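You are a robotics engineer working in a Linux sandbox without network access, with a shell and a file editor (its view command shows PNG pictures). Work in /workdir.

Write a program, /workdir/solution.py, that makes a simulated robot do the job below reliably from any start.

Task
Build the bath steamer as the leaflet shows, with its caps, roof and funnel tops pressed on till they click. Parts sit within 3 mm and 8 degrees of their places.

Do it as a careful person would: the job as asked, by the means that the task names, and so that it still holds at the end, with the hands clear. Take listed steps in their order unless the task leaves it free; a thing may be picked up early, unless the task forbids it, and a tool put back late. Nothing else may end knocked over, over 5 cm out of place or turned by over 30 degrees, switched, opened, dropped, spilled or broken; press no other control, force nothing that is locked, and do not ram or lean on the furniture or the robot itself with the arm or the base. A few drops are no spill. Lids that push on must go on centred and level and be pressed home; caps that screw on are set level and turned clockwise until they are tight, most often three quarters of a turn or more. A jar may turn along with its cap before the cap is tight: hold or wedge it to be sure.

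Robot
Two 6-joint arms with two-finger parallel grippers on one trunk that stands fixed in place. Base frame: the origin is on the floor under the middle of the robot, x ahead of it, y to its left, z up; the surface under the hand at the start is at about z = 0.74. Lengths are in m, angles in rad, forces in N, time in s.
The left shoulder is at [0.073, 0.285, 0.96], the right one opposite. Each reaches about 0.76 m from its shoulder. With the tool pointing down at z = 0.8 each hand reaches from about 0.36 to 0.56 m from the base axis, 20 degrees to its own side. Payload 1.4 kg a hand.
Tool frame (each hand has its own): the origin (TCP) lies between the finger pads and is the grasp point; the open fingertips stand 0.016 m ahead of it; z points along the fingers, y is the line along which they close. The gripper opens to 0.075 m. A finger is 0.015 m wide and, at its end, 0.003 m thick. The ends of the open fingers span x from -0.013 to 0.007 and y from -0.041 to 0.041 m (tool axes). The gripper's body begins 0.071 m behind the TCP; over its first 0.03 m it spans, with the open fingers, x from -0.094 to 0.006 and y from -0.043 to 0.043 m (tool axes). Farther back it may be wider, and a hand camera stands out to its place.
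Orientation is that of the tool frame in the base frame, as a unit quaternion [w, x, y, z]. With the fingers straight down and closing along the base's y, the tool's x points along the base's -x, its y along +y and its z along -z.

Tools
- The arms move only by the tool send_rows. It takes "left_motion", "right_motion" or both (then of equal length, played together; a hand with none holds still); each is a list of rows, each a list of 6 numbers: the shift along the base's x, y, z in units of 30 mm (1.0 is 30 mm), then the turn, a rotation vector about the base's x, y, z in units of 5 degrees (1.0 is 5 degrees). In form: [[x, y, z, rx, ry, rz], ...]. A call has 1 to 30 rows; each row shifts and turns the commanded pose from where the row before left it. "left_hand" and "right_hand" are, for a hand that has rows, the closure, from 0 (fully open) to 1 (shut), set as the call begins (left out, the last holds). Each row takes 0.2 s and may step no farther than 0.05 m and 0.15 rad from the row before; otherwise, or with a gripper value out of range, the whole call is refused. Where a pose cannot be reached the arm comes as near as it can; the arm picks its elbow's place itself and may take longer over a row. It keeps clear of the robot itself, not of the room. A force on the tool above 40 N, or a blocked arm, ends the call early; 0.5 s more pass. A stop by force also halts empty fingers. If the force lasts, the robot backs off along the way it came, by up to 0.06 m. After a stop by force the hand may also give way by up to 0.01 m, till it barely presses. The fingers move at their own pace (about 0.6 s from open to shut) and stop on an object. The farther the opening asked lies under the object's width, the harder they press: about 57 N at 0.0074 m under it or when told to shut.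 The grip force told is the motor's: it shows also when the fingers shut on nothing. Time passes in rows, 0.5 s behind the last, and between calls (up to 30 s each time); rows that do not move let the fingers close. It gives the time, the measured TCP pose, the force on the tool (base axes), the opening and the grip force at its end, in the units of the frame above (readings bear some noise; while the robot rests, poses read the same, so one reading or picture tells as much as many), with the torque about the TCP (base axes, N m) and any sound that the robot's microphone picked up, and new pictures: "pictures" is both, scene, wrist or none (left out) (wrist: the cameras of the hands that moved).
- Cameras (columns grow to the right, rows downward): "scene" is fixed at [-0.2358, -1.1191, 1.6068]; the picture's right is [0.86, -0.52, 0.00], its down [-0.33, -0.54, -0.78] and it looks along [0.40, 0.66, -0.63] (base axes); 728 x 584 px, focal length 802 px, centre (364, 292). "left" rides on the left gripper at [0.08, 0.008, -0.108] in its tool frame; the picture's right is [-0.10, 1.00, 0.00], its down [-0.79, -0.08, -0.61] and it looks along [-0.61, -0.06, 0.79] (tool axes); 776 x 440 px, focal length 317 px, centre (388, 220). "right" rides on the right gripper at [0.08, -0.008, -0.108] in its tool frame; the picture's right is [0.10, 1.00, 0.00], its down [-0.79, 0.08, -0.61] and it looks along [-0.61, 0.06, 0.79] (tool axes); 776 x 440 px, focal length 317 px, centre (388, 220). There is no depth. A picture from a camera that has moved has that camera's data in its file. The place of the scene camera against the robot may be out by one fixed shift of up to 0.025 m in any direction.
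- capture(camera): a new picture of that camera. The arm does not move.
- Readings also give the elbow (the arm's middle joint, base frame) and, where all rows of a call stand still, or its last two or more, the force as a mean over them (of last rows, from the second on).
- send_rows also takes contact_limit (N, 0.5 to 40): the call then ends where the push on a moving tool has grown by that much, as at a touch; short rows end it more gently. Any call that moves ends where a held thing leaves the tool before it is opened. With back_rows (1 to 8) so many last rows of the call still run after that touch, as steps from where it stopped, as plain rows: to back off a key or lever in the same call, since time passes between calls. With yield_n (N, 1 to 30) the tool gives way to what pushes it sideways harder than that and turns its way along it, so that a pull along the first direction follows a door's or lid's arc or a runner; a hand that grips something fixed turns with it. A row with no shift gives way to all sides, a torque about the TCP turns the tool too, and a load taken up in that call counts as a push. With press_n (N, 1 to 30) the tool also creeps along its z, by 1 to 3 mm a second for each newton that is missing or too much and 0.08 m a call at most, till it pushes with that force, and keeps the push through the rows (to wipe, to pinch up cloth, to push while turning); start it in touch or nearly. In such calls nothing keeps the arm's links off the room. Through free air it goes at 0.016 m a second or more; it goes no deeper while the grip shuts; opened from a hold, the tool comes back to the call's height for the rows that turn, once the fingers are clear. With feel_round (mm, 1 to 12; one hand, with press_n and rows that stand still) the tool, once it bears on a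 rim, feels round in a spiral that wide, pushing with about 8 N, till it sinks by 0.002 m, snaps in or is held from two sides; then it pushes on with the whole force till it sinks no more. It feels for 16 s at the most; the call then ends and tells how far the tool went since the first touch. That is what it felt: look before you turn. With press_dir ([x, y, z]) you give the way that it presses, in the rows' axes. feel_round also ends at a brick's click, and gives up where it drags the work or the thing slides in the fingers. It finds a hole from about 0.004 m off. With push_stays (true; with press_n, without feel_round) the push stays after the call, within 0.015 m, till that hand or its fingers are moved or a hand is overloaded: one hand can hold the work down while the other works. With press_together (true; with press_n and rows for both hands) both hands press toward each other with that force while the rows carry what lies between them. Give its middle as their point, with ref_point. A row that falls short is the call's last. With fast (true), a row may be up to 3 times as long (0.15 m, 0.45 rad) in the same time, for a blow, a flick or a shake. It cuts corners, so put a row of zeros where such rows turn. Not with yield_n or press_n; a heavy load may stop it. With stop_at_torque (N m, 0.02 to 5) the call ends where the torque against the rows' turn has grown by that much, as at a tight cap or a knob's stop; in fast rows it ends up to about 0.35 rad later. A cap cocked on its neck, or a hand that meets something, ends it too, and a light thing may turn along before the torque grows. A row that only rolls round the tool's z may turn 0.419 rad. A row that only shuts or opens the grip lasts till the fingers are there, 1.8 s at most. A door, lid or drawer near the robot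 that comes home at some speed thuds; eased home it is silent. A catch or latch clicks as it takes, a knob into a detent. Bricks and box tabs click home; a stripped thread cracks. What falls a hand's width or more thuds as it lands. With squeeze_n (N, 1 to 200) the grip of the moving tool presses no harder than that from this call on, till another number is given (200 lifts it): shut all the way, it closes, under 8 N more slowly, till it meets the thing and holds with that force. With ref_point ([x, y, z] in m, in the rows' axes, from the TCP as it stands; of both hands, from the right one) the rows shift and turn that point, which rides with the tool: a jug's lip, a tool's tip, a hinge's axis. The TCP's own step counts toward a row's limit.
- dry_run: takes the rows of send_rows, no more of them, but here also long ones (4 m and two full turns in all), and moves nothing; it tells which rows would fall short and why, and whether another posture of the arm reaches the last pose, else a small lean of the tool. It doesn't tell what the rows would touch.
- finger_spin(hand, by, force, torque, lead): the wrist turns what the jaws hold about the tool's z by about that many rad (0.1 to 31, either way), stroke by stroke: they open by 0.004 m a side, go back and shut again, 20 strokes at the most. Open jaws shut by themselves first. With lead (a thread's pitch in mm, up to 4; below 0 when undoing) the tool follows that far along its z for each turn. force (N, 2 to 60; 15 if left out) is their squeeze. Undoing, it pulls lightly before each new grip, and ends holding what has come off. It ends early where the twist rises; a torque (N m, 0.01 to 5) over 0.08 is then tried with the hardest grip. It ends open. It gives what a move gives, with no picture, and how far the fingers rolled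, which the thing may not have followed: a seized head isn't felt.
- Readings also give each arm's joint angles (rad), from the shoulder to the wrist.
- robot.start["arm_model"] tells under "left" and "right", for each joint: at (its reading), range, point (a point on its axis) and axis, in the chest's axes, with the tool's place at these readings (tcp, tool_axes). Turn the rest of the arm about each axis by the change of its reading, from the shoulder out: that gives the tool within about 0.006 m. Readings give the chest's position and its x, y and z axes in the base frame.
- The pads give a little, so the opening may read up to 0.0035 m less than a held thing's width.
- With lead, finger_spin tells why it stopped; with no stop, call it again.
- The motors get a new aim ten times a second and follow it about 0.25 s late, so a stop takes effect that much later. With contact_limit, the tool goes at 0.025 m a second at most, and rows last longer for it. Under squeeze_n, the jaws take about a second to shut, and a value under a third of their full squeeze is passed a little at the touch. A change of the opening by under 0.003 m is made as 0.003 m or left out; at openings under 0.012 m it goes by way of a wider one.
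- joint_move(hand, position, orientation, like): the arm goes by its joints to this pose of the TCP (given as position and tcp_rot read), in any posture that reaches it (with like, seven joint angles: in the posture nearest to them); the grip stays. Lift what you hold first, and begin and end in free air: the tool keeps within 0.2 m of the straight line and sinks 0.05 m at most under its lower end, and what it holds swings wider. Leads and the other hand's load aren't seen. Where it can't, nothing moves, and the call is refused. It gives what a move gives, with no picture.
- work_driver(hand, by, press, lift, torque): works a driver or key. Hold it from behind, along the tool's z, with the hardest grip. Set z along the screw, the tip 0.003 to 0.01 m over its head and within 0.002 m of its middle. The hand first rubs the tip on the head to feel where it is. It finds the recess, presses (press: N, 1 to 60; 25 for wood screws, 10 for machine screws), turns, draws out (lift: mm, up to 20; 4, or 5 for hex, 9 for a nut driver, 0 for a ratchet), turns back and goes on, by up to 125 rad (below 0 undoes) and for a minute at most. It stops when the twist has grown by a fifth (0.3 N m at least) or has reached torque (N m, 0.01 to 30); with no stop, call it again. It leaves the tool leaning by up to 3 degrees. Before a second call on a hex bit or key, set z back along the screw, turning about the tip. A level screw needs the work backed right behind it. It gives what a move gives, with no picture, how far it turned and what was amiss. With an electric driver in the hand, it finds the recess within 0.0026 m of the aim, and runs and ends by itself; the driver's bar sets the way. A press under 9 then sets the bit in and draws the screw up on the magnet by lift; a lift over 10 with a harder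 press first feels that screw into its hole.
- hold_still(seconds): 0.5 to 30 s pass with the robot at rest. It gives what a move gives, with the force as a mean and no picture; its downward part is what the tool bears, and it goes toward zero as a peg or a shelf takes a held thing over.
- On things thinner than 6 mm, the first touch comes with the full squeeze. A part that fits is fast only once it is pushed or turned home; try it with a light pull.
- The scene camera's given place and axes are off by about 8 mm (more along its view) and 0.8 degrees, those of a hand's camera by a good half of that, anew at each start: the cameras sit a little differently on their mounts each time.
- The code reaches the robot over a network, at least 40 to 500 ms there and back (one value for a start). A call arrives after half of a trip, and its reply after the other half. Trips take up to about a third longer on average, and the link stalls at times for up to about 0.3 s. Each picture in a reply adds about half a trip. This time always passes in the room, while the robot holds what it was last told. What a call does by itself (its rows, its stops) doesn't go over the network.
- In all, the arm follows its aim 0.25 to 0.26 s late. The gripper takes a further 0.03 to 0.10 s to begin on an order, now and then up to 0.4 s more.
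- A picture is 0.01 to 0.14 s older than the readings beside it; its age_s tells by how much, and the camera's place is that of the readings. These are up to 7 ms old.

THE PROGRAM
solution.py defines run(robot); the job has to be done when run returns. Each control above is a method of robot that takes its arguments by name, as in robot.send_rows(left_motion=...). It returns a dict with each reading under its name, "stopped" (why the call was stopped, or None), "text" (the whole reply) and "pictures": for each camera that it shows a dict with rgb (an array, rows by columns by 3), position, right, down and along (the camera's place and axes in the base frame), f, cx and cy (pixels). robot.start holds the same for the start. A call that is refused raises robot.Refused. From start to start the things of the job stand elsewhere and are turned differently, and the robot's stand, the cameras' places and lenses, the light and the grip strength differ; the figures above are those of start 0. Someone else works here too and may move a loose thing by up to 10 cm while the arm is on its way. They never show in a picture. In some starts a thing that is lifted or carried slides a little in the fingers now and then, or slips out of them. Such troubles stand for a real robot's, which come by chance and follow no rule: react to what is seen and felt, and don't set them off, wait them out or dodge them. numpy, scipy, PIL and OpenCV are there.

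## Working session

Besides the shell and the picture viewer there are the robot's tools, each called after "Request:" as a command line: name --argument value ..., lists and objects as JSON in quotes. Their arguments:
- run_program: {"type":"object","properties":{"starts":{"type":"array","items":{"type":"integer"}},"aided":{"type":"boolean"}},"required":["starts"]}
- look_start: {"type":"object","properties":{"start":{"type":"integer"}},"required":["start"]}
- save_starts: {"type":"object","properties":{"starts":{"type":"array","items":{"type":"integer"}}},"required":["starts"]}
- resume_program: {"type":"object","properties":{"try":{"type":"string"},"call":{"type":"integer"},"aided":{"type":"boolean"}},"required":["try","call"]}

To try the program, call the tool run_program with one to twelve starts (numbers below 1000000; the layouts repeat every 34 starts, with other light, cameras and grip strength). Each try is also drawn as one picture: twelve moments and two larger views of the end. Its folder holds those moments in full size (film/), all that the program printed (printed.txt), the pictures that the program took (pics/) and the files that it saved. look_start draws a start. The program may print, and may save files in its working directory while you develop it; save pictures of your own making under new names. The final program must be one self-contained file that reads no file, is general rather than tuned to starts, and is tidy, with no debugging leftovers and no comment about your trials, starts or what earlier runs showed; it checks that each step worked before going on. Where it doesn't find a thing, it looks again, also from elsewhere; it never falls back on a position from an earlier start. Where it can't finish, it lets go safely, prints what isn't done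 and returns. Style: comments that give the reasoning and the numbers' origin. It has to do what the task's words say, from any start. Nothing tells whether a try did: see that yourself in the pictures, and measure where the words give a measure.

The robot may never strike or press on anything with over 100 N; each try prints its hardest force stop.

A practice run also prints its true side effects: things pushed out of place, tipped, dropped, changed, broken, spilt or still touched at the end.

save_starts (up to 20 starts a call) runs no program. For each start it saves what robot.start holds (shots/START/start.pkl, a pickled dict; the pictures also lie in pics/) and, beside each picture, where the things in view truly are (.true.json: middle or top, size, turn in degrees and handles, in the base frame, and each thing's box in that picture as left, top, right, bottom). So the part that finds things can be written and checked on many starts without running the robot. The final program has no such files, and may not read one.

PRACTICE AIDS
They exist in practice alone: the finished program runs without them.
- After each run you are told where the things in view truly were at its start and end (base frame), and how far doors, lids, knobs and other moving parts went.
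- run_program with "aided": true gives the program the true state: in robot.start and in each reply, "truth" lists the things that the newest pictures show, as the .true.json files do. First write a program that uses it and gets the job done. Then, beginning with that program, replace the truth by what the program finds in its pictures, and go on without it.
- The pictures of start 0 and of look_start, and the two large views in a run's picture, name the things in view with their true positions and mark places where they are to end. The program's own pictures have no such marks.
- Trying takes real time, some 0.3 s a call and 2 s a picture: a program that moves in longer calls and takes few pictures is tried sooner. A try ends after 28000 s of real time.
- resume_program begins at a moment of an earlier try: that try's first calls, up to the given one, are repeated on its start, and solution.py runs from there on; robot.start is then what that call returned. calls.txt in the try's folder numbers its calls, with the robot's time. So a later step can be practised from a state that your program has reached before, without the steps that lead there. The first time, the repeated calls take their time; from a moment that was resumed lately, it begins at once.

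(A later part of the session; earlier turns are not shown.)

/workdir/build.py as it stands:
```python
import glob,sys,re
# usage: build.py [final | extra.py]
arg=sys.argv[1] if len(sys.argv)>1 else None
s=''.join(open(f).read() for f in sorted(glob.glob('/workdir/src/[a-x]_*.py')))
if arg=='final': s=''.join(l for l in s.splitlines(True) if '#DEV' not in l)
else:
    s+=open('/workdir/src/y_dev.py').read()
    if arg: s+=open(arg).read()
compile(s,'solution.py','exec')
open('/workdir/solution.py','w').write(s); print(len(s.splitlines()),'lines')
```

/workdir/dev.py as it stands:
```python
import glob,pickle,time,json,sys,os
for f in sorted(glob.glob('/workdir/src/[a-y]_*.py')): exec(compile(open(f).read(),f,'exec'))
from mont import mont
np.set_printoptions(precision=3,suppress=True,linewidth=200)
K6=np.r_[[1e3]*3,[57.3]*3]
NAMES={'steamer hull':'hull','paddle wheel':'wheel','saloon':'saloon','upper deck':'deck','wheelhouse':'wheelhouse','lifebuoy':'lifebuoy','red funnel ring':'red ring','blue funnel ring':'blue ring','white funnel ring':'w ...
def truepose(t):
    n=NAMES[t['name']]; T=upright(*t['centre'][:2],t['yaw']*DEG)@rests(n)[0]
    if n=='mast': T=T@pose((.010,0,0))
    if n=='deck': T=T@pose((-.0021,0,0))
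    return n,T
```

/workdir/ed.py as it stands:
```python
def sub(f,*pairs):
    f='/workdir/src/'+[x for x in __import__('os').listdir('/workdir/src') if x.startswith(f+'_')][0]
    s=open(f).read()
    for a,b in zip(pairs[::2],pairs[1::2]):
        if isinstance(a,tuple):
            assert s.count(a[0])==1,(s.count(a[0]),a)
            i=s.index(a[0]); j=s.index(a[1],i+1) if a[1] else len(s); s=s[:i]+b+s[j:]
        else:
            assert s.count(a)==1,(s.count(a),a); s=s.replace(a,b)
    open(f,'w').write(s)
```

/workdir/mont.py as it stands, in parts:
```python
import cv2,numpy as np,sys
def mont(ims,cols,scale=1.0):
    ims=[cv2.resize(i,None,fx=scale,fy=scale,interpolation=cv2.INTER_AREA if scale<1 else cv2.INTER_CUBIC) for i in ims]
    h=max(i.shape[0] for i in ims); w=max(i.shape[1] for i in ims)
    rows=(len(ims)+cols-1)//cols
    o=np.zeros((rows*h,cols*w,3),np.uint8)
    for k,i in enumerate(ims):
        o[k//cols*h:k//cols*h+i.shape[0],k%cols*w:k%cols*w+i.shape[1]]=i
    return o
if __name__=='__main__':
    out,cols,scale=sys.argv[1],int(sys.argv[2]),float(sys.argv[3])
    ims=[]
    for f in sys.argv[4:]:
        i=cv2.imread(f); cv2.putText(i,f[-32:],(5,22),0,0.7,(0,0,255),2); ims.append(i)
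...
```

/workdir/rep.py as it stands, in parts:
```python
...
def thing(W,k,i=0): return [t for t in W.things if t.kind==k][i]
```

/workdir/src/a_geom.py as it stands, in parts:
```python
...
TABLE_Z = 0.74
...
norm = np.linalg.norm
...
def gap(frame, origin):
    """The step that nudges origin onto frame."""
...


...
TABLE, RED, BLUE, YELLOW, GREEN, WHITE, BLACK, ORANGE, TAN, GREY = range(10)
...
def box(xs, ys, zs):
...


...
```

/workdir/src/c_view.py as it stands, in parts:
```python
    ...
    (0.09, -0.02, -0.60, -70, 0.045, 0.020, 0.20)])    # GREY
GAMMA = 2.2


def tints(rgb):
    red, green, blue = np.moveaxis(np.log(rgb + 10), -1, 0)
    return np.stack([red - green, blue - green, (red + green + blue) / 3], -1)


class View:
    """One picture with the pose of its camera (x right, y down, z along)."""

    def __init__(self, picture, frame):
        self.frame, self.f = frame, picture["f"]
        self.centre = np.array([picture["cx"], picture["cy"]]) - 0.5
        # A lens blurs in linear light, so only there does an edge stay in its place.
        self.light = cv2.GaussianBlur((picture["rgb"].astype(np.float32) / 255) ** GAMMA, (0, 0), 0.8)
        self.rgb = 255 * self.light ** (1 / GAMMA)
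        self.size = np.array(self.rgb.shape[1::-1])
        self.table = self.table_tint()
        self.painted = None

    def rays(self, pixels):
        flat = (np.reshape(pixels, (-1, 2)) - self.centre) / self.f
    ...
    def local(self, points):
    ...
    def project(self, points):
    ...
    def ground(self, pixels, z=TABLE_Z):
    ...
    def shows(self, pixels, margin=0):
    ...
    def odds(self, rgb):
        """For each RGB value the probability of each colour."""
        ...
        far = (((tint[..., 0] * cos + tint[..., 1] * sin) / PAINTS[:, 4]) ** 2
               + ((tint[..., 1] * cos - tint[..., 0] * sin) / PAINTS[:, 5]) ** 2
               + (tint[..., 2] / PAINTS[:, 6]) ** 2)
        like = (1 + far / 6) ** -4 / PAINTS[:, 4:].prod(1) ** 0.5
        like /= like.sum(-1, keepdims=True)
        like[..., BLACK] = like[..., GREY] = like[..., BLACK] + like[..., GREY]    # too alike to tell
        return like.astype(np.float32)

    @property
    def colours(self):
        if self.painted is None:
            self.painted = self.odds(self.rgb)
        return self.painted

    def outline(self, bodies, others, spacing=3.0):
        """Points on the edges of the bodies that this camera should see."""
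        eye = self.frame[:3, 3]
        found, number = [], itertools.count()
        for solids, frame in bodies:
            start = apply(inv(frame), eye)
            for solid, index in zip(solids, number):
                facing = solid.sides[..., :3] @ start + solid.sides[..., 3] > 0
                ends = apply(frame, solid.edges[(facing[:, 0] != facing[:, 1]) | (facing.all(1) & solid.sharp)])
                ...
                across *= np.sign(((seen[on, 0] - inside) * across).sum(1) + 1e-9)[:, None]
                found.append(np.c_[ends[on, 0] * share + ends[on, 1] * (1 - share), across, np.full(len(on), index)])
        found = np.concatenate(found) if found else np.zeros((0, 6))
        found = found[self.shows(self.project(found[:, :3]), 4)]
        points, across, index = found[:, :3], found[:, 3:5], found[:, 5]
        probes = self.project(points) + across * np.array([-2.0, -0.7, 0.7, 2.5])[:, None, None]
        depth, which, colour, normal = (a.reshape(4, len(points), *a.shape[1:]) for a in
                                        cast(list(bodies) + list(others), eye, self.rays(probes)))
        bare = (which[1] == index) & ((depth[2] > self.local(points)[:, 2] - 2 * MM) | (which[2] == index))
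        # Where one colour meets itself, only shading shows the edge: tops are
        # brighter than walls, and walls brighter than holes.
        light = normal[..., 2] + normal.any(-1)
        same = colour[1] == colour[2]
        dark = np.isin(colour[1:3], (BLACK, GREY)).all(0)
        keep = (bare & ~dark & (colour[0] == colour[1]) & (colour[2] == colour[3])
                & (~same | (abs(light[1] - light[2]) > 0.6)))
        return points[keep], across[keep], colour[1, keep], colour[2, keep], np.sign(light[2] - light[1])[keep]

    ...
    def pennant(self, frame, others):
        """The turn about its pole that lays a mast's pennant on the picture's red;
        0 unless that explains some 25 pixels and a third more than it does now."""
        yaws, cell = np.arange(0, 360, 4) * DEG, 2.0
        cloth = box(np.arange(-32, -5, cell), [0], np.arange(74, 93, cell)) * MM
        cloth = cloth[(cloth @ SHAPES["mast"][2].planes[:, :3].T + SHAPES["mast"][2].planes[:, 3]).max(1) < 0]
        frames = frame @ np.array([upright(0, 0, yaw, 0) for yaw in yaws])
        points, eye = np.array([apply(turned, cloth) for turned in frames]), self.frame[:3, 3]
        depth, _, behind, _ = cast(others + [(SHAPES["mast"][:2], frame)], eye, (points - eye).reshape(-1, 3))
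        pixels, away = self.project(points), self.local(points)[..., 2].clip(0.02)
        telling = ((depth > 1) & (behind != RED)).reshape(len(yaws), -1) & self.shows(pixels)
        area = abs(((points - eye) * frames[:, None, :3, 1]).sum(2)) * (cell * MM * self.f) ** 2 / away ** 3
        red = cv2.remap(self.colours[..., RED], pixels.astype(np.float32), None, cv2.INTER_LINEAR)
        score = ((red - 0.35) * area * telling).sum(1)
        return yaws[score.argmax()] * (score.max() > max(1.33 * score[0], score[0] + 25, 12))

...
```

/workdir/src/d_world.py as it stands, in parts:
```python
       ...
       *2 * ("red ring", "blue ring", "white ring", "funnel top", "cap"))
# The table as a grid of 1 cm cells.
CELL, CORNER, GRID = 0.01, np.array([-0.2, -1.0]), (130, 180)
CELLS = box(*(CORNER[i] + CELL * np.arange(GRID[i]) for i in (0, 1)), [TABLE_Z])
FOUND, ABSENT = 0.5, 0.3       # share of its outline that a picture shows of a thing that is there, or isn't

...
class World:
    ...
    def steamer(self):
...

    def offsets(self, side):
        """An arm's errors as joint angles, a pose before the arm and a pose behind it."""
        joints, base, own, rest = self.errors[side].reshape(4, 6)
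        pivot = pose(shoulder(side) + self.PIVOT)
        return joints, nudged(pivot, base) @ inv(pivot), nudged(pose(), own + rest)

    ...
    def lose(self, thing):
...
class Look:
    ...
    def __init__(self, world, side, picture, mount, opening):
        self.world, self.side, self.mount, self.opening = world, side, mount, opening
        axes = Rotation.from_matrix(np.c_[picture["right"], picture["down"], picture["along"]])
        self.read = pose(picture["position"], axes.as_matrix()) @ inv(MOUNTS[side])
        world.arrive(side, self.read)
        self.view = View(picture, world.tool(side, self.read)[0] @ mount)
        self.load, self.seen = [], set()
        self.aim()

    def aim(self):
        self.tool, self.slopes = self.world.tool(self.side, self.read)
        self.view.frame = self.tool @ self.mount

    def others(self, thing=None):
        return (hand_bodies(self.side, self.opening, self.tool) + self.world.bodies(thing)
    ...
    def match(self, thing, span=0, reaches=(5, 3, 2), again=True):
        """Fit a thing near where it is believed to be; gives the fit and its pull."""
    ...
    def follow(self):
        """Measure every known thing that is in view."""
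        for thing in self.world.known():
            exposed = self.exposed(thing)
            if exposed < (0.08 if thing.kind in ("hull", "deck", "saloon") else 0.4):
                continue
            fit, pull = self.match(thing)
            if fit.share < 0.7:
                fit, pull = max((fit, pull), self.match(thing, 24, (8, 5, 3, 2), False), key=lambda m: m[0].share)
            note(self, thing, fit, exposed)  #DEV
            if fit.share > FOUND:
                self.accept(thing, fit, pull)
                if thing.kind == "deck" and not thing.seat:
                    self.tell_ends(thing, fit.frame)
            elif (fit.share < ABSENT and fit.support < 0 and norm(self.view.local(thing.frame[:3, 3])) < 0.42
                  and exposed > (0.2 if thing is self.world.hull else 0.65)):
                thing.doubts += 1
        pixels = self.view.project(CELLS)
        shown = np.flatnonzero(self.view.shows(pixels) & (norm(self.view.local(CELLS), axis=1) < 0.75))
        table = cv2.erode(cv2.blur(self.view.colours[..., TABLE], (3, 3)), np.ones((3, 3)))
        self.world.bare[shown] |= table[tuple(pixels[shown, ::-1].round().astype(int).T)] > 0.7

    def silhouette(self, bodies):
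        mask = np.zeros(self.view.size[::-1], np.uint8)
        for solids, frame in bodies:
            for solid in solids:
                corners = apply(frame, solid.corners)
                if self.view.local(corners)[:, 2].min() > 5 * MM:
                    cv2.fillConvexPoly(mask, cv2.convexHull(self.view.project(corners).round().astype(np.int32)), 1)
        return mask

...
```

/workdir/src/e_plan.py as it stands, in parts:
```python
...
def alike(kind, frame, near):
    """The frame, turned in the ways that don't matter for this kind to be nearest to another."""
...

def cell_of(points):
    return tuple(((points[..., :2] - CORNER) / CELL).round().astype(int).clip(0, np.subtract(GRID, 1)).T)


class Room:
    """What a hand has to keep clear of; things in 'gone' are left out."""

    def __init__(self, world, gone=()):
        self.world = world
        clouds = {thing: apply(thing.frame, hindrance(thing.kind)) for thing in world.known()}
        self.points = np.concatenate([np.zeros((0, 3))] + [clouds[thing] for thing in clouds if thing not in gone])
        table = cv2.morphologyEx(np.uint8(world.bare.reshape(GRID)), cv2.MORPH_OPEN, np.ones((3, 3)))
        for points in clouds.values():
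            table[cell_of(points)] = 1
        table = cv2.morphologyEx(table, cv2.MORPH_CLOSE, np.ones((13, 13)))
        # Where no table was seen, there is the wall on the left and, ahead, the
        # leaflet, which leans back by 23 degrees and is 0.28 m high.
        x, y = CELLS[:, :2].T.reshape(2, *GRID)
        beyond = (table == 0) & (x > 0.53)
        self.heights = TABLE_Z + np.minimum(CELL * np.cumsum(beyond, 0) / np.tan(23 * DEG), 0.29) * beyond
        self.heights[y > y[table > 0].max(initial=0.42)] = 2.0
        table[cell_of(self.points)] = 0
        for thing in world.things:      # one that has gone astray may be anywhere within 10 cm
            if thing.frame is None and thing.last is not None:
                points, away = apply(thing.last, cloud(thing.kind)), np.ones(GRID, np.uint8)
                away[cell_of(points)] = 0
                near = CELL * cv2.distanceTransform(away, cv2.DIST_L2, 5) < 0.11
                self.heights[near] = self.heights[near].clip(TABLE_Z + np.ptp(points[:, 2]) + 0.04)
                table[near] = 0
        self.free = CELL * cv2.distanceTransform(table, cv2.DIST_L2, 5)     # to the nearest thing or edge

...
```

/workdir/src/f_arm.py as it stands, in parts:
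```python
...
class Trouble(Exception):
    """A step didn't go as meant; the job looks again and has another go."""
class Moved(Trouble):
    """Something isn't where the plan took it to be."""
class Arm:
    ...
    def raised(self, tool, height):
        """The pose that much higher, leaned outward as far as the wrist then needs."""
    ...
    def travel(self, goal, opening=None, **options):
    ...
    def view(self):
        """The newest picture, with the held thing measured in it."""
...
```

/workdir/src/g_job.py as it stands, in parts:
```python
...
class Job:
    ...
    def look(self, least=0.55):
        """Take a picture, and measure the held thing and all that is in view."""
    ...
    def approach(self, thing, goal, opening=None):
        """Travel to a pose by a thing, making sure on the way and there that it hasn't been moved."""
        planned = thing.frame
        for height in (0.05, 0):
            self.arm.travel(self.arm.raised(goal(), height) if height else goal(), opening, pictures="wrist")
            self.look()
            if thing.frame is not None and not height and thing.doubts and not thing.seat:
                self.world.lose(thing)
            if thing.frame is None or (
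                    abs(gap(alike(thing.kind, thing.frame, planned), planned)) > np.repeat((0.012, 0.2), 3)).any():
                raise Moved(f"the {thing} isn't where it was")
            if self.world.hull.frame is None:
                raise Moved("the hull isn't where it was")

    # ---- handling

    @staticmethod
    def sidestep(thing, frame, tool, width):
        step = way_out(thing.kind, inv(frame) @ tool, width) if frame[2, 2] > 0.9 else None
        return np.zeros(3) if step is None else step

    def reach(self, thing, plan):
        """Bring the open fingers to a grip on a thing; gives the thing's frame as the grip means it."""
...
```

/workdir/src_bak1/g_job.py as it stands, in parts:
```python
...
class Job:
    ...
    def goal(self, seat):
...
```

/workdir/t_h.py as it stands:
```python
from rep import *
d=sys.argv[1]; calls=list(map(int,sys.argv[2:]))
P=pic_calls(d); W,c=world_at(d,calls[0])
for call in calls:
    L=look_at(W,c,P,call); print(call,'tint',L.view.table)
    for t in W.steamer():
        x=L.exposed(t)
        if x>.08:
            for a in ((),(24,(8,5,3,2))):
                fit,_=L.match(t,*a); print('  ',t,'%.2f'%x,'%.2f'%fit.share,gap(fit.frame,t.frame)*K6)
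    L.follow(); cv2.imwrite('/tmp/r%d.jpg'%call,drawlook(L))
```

```bash
cd /workdir && cat > /tmp/e3.py <<'EOF'
from ed import sub
sub('c',
'''GAMMA = 2.2

''','''GAMMA = 2.2
# The table as a grid of 1 cm cells.
CELL, CORNER, GRID = 0.01, np.array([-0.2, -1.0]), (130, 180)
CELLS = box(*(CORNER[i] + CELL * np.arange(GRID[i]) for i in (0, 1)), [TABLE_Z])


def cell_of(points):
    return tuple(((points[..., :2] - CORNER) / CELL).round().astype(int).clip(0, np.subtract(GRID, 1)).T)

''',
'''        self.painted = None

    def rays''','''        self.colours = self.odds(self.rgb)
        self.tabletop = np.ones(GRID, np.uint8)

    def rays''',
('    @property\n    def colours','    def outline('),'',
'''        bare = (which[1] == index)''',
'''        # Beyond the table there are walls and the leaflet, all of them pale.
        colour[(colour == TABLE) & (self.tabletop[cell_of(self.ground(probes[3]))] == 0)] = WHITE
        bare = (which[1] == index)''',
'''(~same | (abs(light[1] - light[2]) > 0.6)))''','''(~same | ((abs(light[1] - light[2]) > 0.6) & (which[2] >= 0))))''')
sub('e',('def cell_of','class Room'),'',
('        table = cv2.morphologyEx(np.uint8(world.bare','        # Where no table was seen'),'        table = world.tabletop(clouds.values())\n')
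sub('d',
('# The table as a grid','FOUND, ABSENT'),'',
'''    def offsets(self, side):''',
'''    def tabletop(self, clouds=()):
        """The cells where bare table was seen or these points lie, and gaps of up to 12 cm between them."""
        table = cv2.morphologyEx(np.uint8(self.bare.reshape(GRID)), cv2.MORPH_OPEN, np.ones((3, 3)))
        for points in clouds:
            table[cell_of(points)] = 1
        return cv2.morphologyEx(table, cv2.MORPH_CLOSE, np.ones((13, 13)))

    def offsets(self, side):''',
'''        self.load, self.seen = [], set()
        self.aim()
''',
'''        self.load, self.seen = [], set()
        self.aim()
        pixels = self.view.project(CELLS)
        shown = np.flatnonzero(self.view.shows(pixels) & (norm(self.view.local(CELLS), axis=1) < 0.75))
        table = cv2.erode(cv2.blur(self.view.colours[..., TABLE], (3, 3)), np.ones((3, 3)))
        world.bare[shown] |= table[tuple(pixels[shown, ::-1].round().astype(int).T)] > 0.7
        self.view.tabletop = world.tabletop()
''',
('''        pixels = self.view.project(CELLS)
        shown = np.flatnonzero(self.view.shows(pixels) & (norm(self.view.local(CELLS), axis=1) < 0.75))
        table = cv2.erode(cv2.blur(self.view.colours[..., TABLE], (3, 3)), np.ones((3, 3)))
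        self.world.bare''','\n    def silhouette'),'')
EOF
PYTHONPATH=/workdir python3 /tmp/e3.py; python3 t_h.py runs/020_start26 273 274 | grep hull; python3 t_h.py runs/020_start23 249 250 | grep hull;  python3 t_h.py runs/020_start29 116 117 | grep hull; python3 t_h.py runs/020_start33 46 54 | grep hull; python3 t_h.py runs/020_start26 57 58 | grep hull; python3 t_pen.py runs/020_start23 20 422 2>&1 | tail -20; python3 mont.py /tmp/m.jpg 2 0.55 /tmp/r{274,46,54,58}.jpg
```

```text
   hull 0.24 0.76 [ 0.819 -0.46  -0.232  0.068 -0.165 -0.518]
   hull 0.24 0.76 [ 0.807 -0.467 -0.223  0.063 -0.166 -0.522]
   hull 0.46 0.60 [ 1.726  0.862  0.519 -0.255 -0.135 -0.149]
   hull 0.46 0.60 [ 1.729  0.789  0.488 -0.256 -0.141 -0.156]
   hull 0.16 0.67 [0.409 1.516 0.036 0.003 0.053 0.297]
   hull 0.16 0.67 [0.385 1.545 0.039 0.002 0.049 0.286]
   hull 0.66 0.72 [ 0.489  1.901 -3.071  0.141  0.535  0.217]
   hull 0.66 0.72 [ 0.919  1.724 -3.041  0.116  0.525  0.366]
   hull 0.64 0.73 [-1.296 -0.964 -0.284  0.022  0.134  0.005]
   hull 0.64 0.74 [-1.29  -0.952 -0.284  0.028  0.139  0.011]
   hull 0.49 0.63 [ 0.699  0.791 -1.387  0.118  0.073 -0.205]
   hull 0.49 0.62 [ 0.685  0.809 -1.389  0.116  0.067 -0.18 ]
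   hull 0.43 0.72 [ 0.255 -0.15  -0.258  0.079  0.092 -0.215]
   hull 0.43 0.73 [ 0.311 -0.188 -0.213  0.08   0.114 -0.164]
start yaw -106.10919989292447 hull -69.74270597213558
117 share 0.05 yaw -106.2 sd 1.4
118 share 0.00 yaw -106.2 sd 1.4
133 share 0.62 yaw -106.1 sd 1.4
141 share 0.35 yaw -106.1 sd 1.4
142 share 0.00 yaw -106.1 sd 1.4
shifted mast [ 9.285  1.862  2.809 -0.188 -0.249  0.898]
153 share 0.65 yaw -104.9 sd 3.7
shifted hull [ 2.263 -3.794 -0.642 -0.225 -0.119 -2.461]
263 share 0.74 yaw -105.1 sd 2.5
264 share 0.55 yaw -105.1 sd 2.5
284 share 0.58 yaw -105.4 sd 2.5
285 share 0.63 yaw -106.1 sd 2.4
386 share 0.60 yaw -106.0 sd 2.4
412 share 0.63 yaw -108.3 sd 1.6
421 share 0.38 yaw -108.3 sd 1.6
shifted mast [ 5.653 12.056  2.493 -0.205  0.01  -0.771]
422 share 0.53 yaw -108.9 sd 4.7
```

View /tmp/m.jpg

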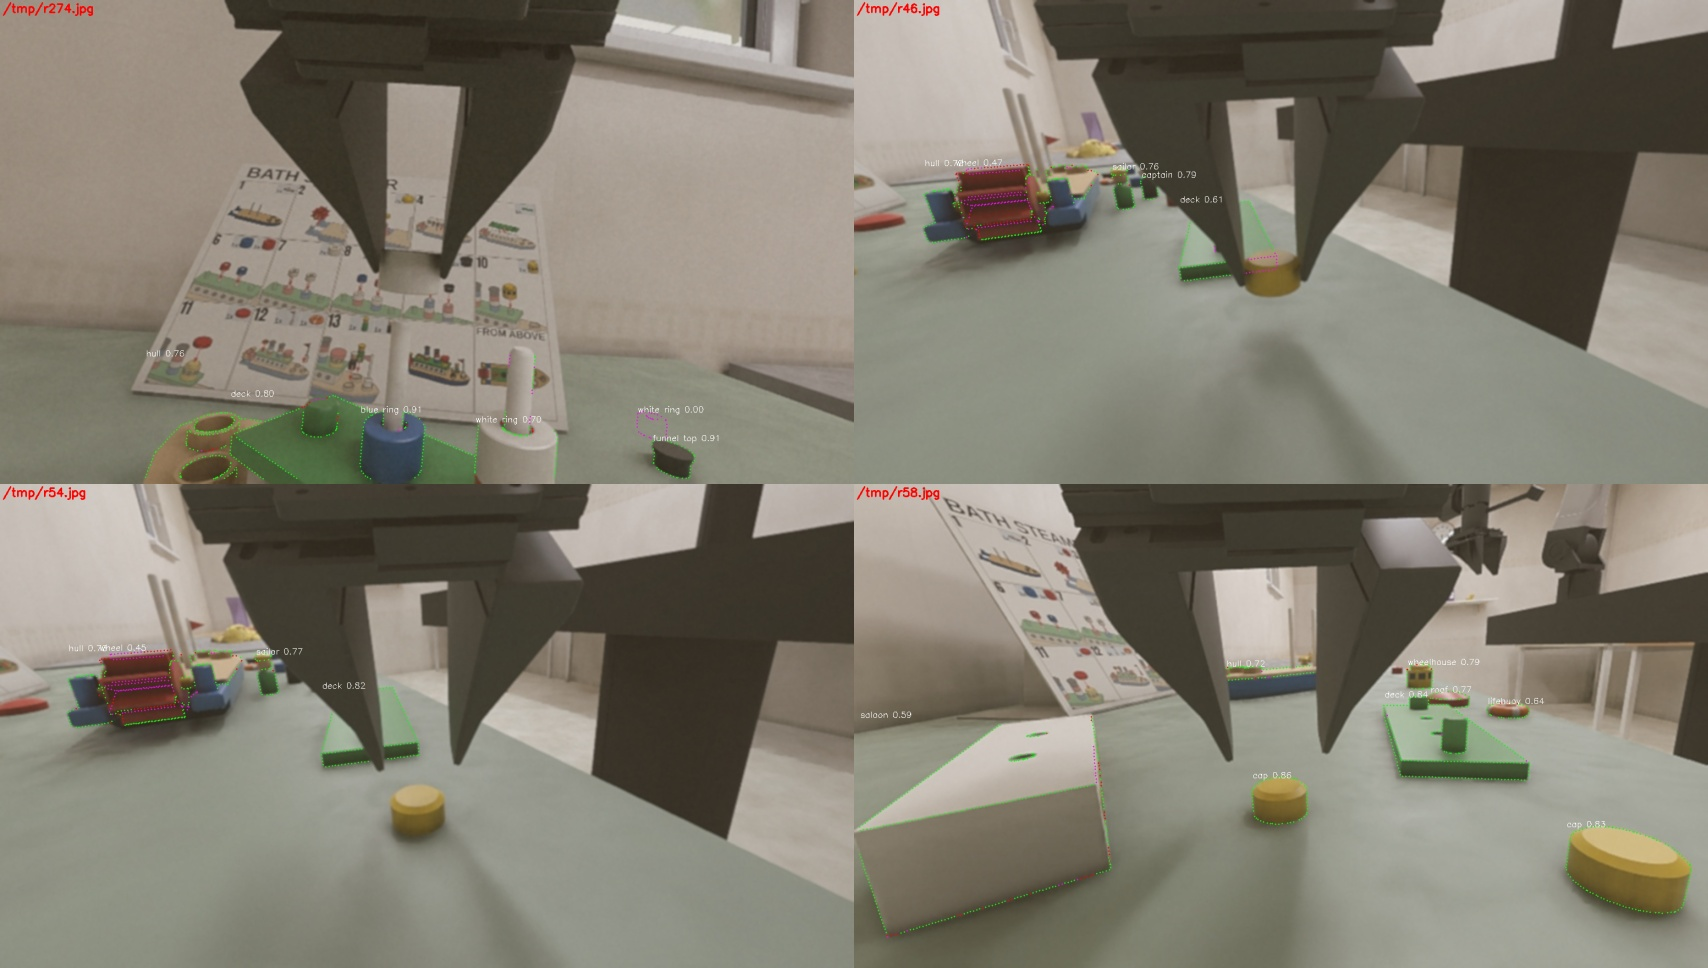

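```bash
cd /workdir && cat > /tmp/e4.py <<'EOF'
from ed import sub
sub('d',
'self.load, self.seen = [], set()','self.load, self.sought, self.seen = [], set(), set()',
'''            fit, pull = self.match(thing)
            if fit.share < 0.7:''','''            self.sought.add(thing)
            fit, pull = self.match(thing)
            if fit.share < 0.7:''')
sub('c','''0 unless that explains some 25 pixels and a third more than it does now."""''','''0 unless that explains 25 pixels more than now, and twice as many."""''','1.33 * score[0]','2 * score[0]')
sub('g',
('        planned = thing.frame\n','    # ---- handling'),
'''        world, planned = self.world, thing.frame
        group = set(world.steamer() if thing is world.hull else [thing])

        def lacking(look):
            return group & look.sought and not group & look.seen

        for height in (0.05, 0):
            self.arm.travel(self.arm.raised(goal(), height) if height else goal(), opening, pictures="wrist")
            if lacking(self.look()) and lacking(self.look()) and not height and thing.frame is not None:
                world.lose(thing)
                raise Trouble(f"the {thing} can't be made out from here")
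            if thing.frame is None or (
                    abs(gap(alike(thing.kind, thing.frame, planned), planned)) > np.repeat((0.012, 0.2), 3)).any():
                raise Moved(f"the {thing} isn't where it was")
            if world.hull.frame is None:
                raise Moved("the hull isn't where it was")

''')
EOF
PYTHONPATH=/workdir python3 /tmp/e4.py; python3 build.py
```

```text
1993 lines
```

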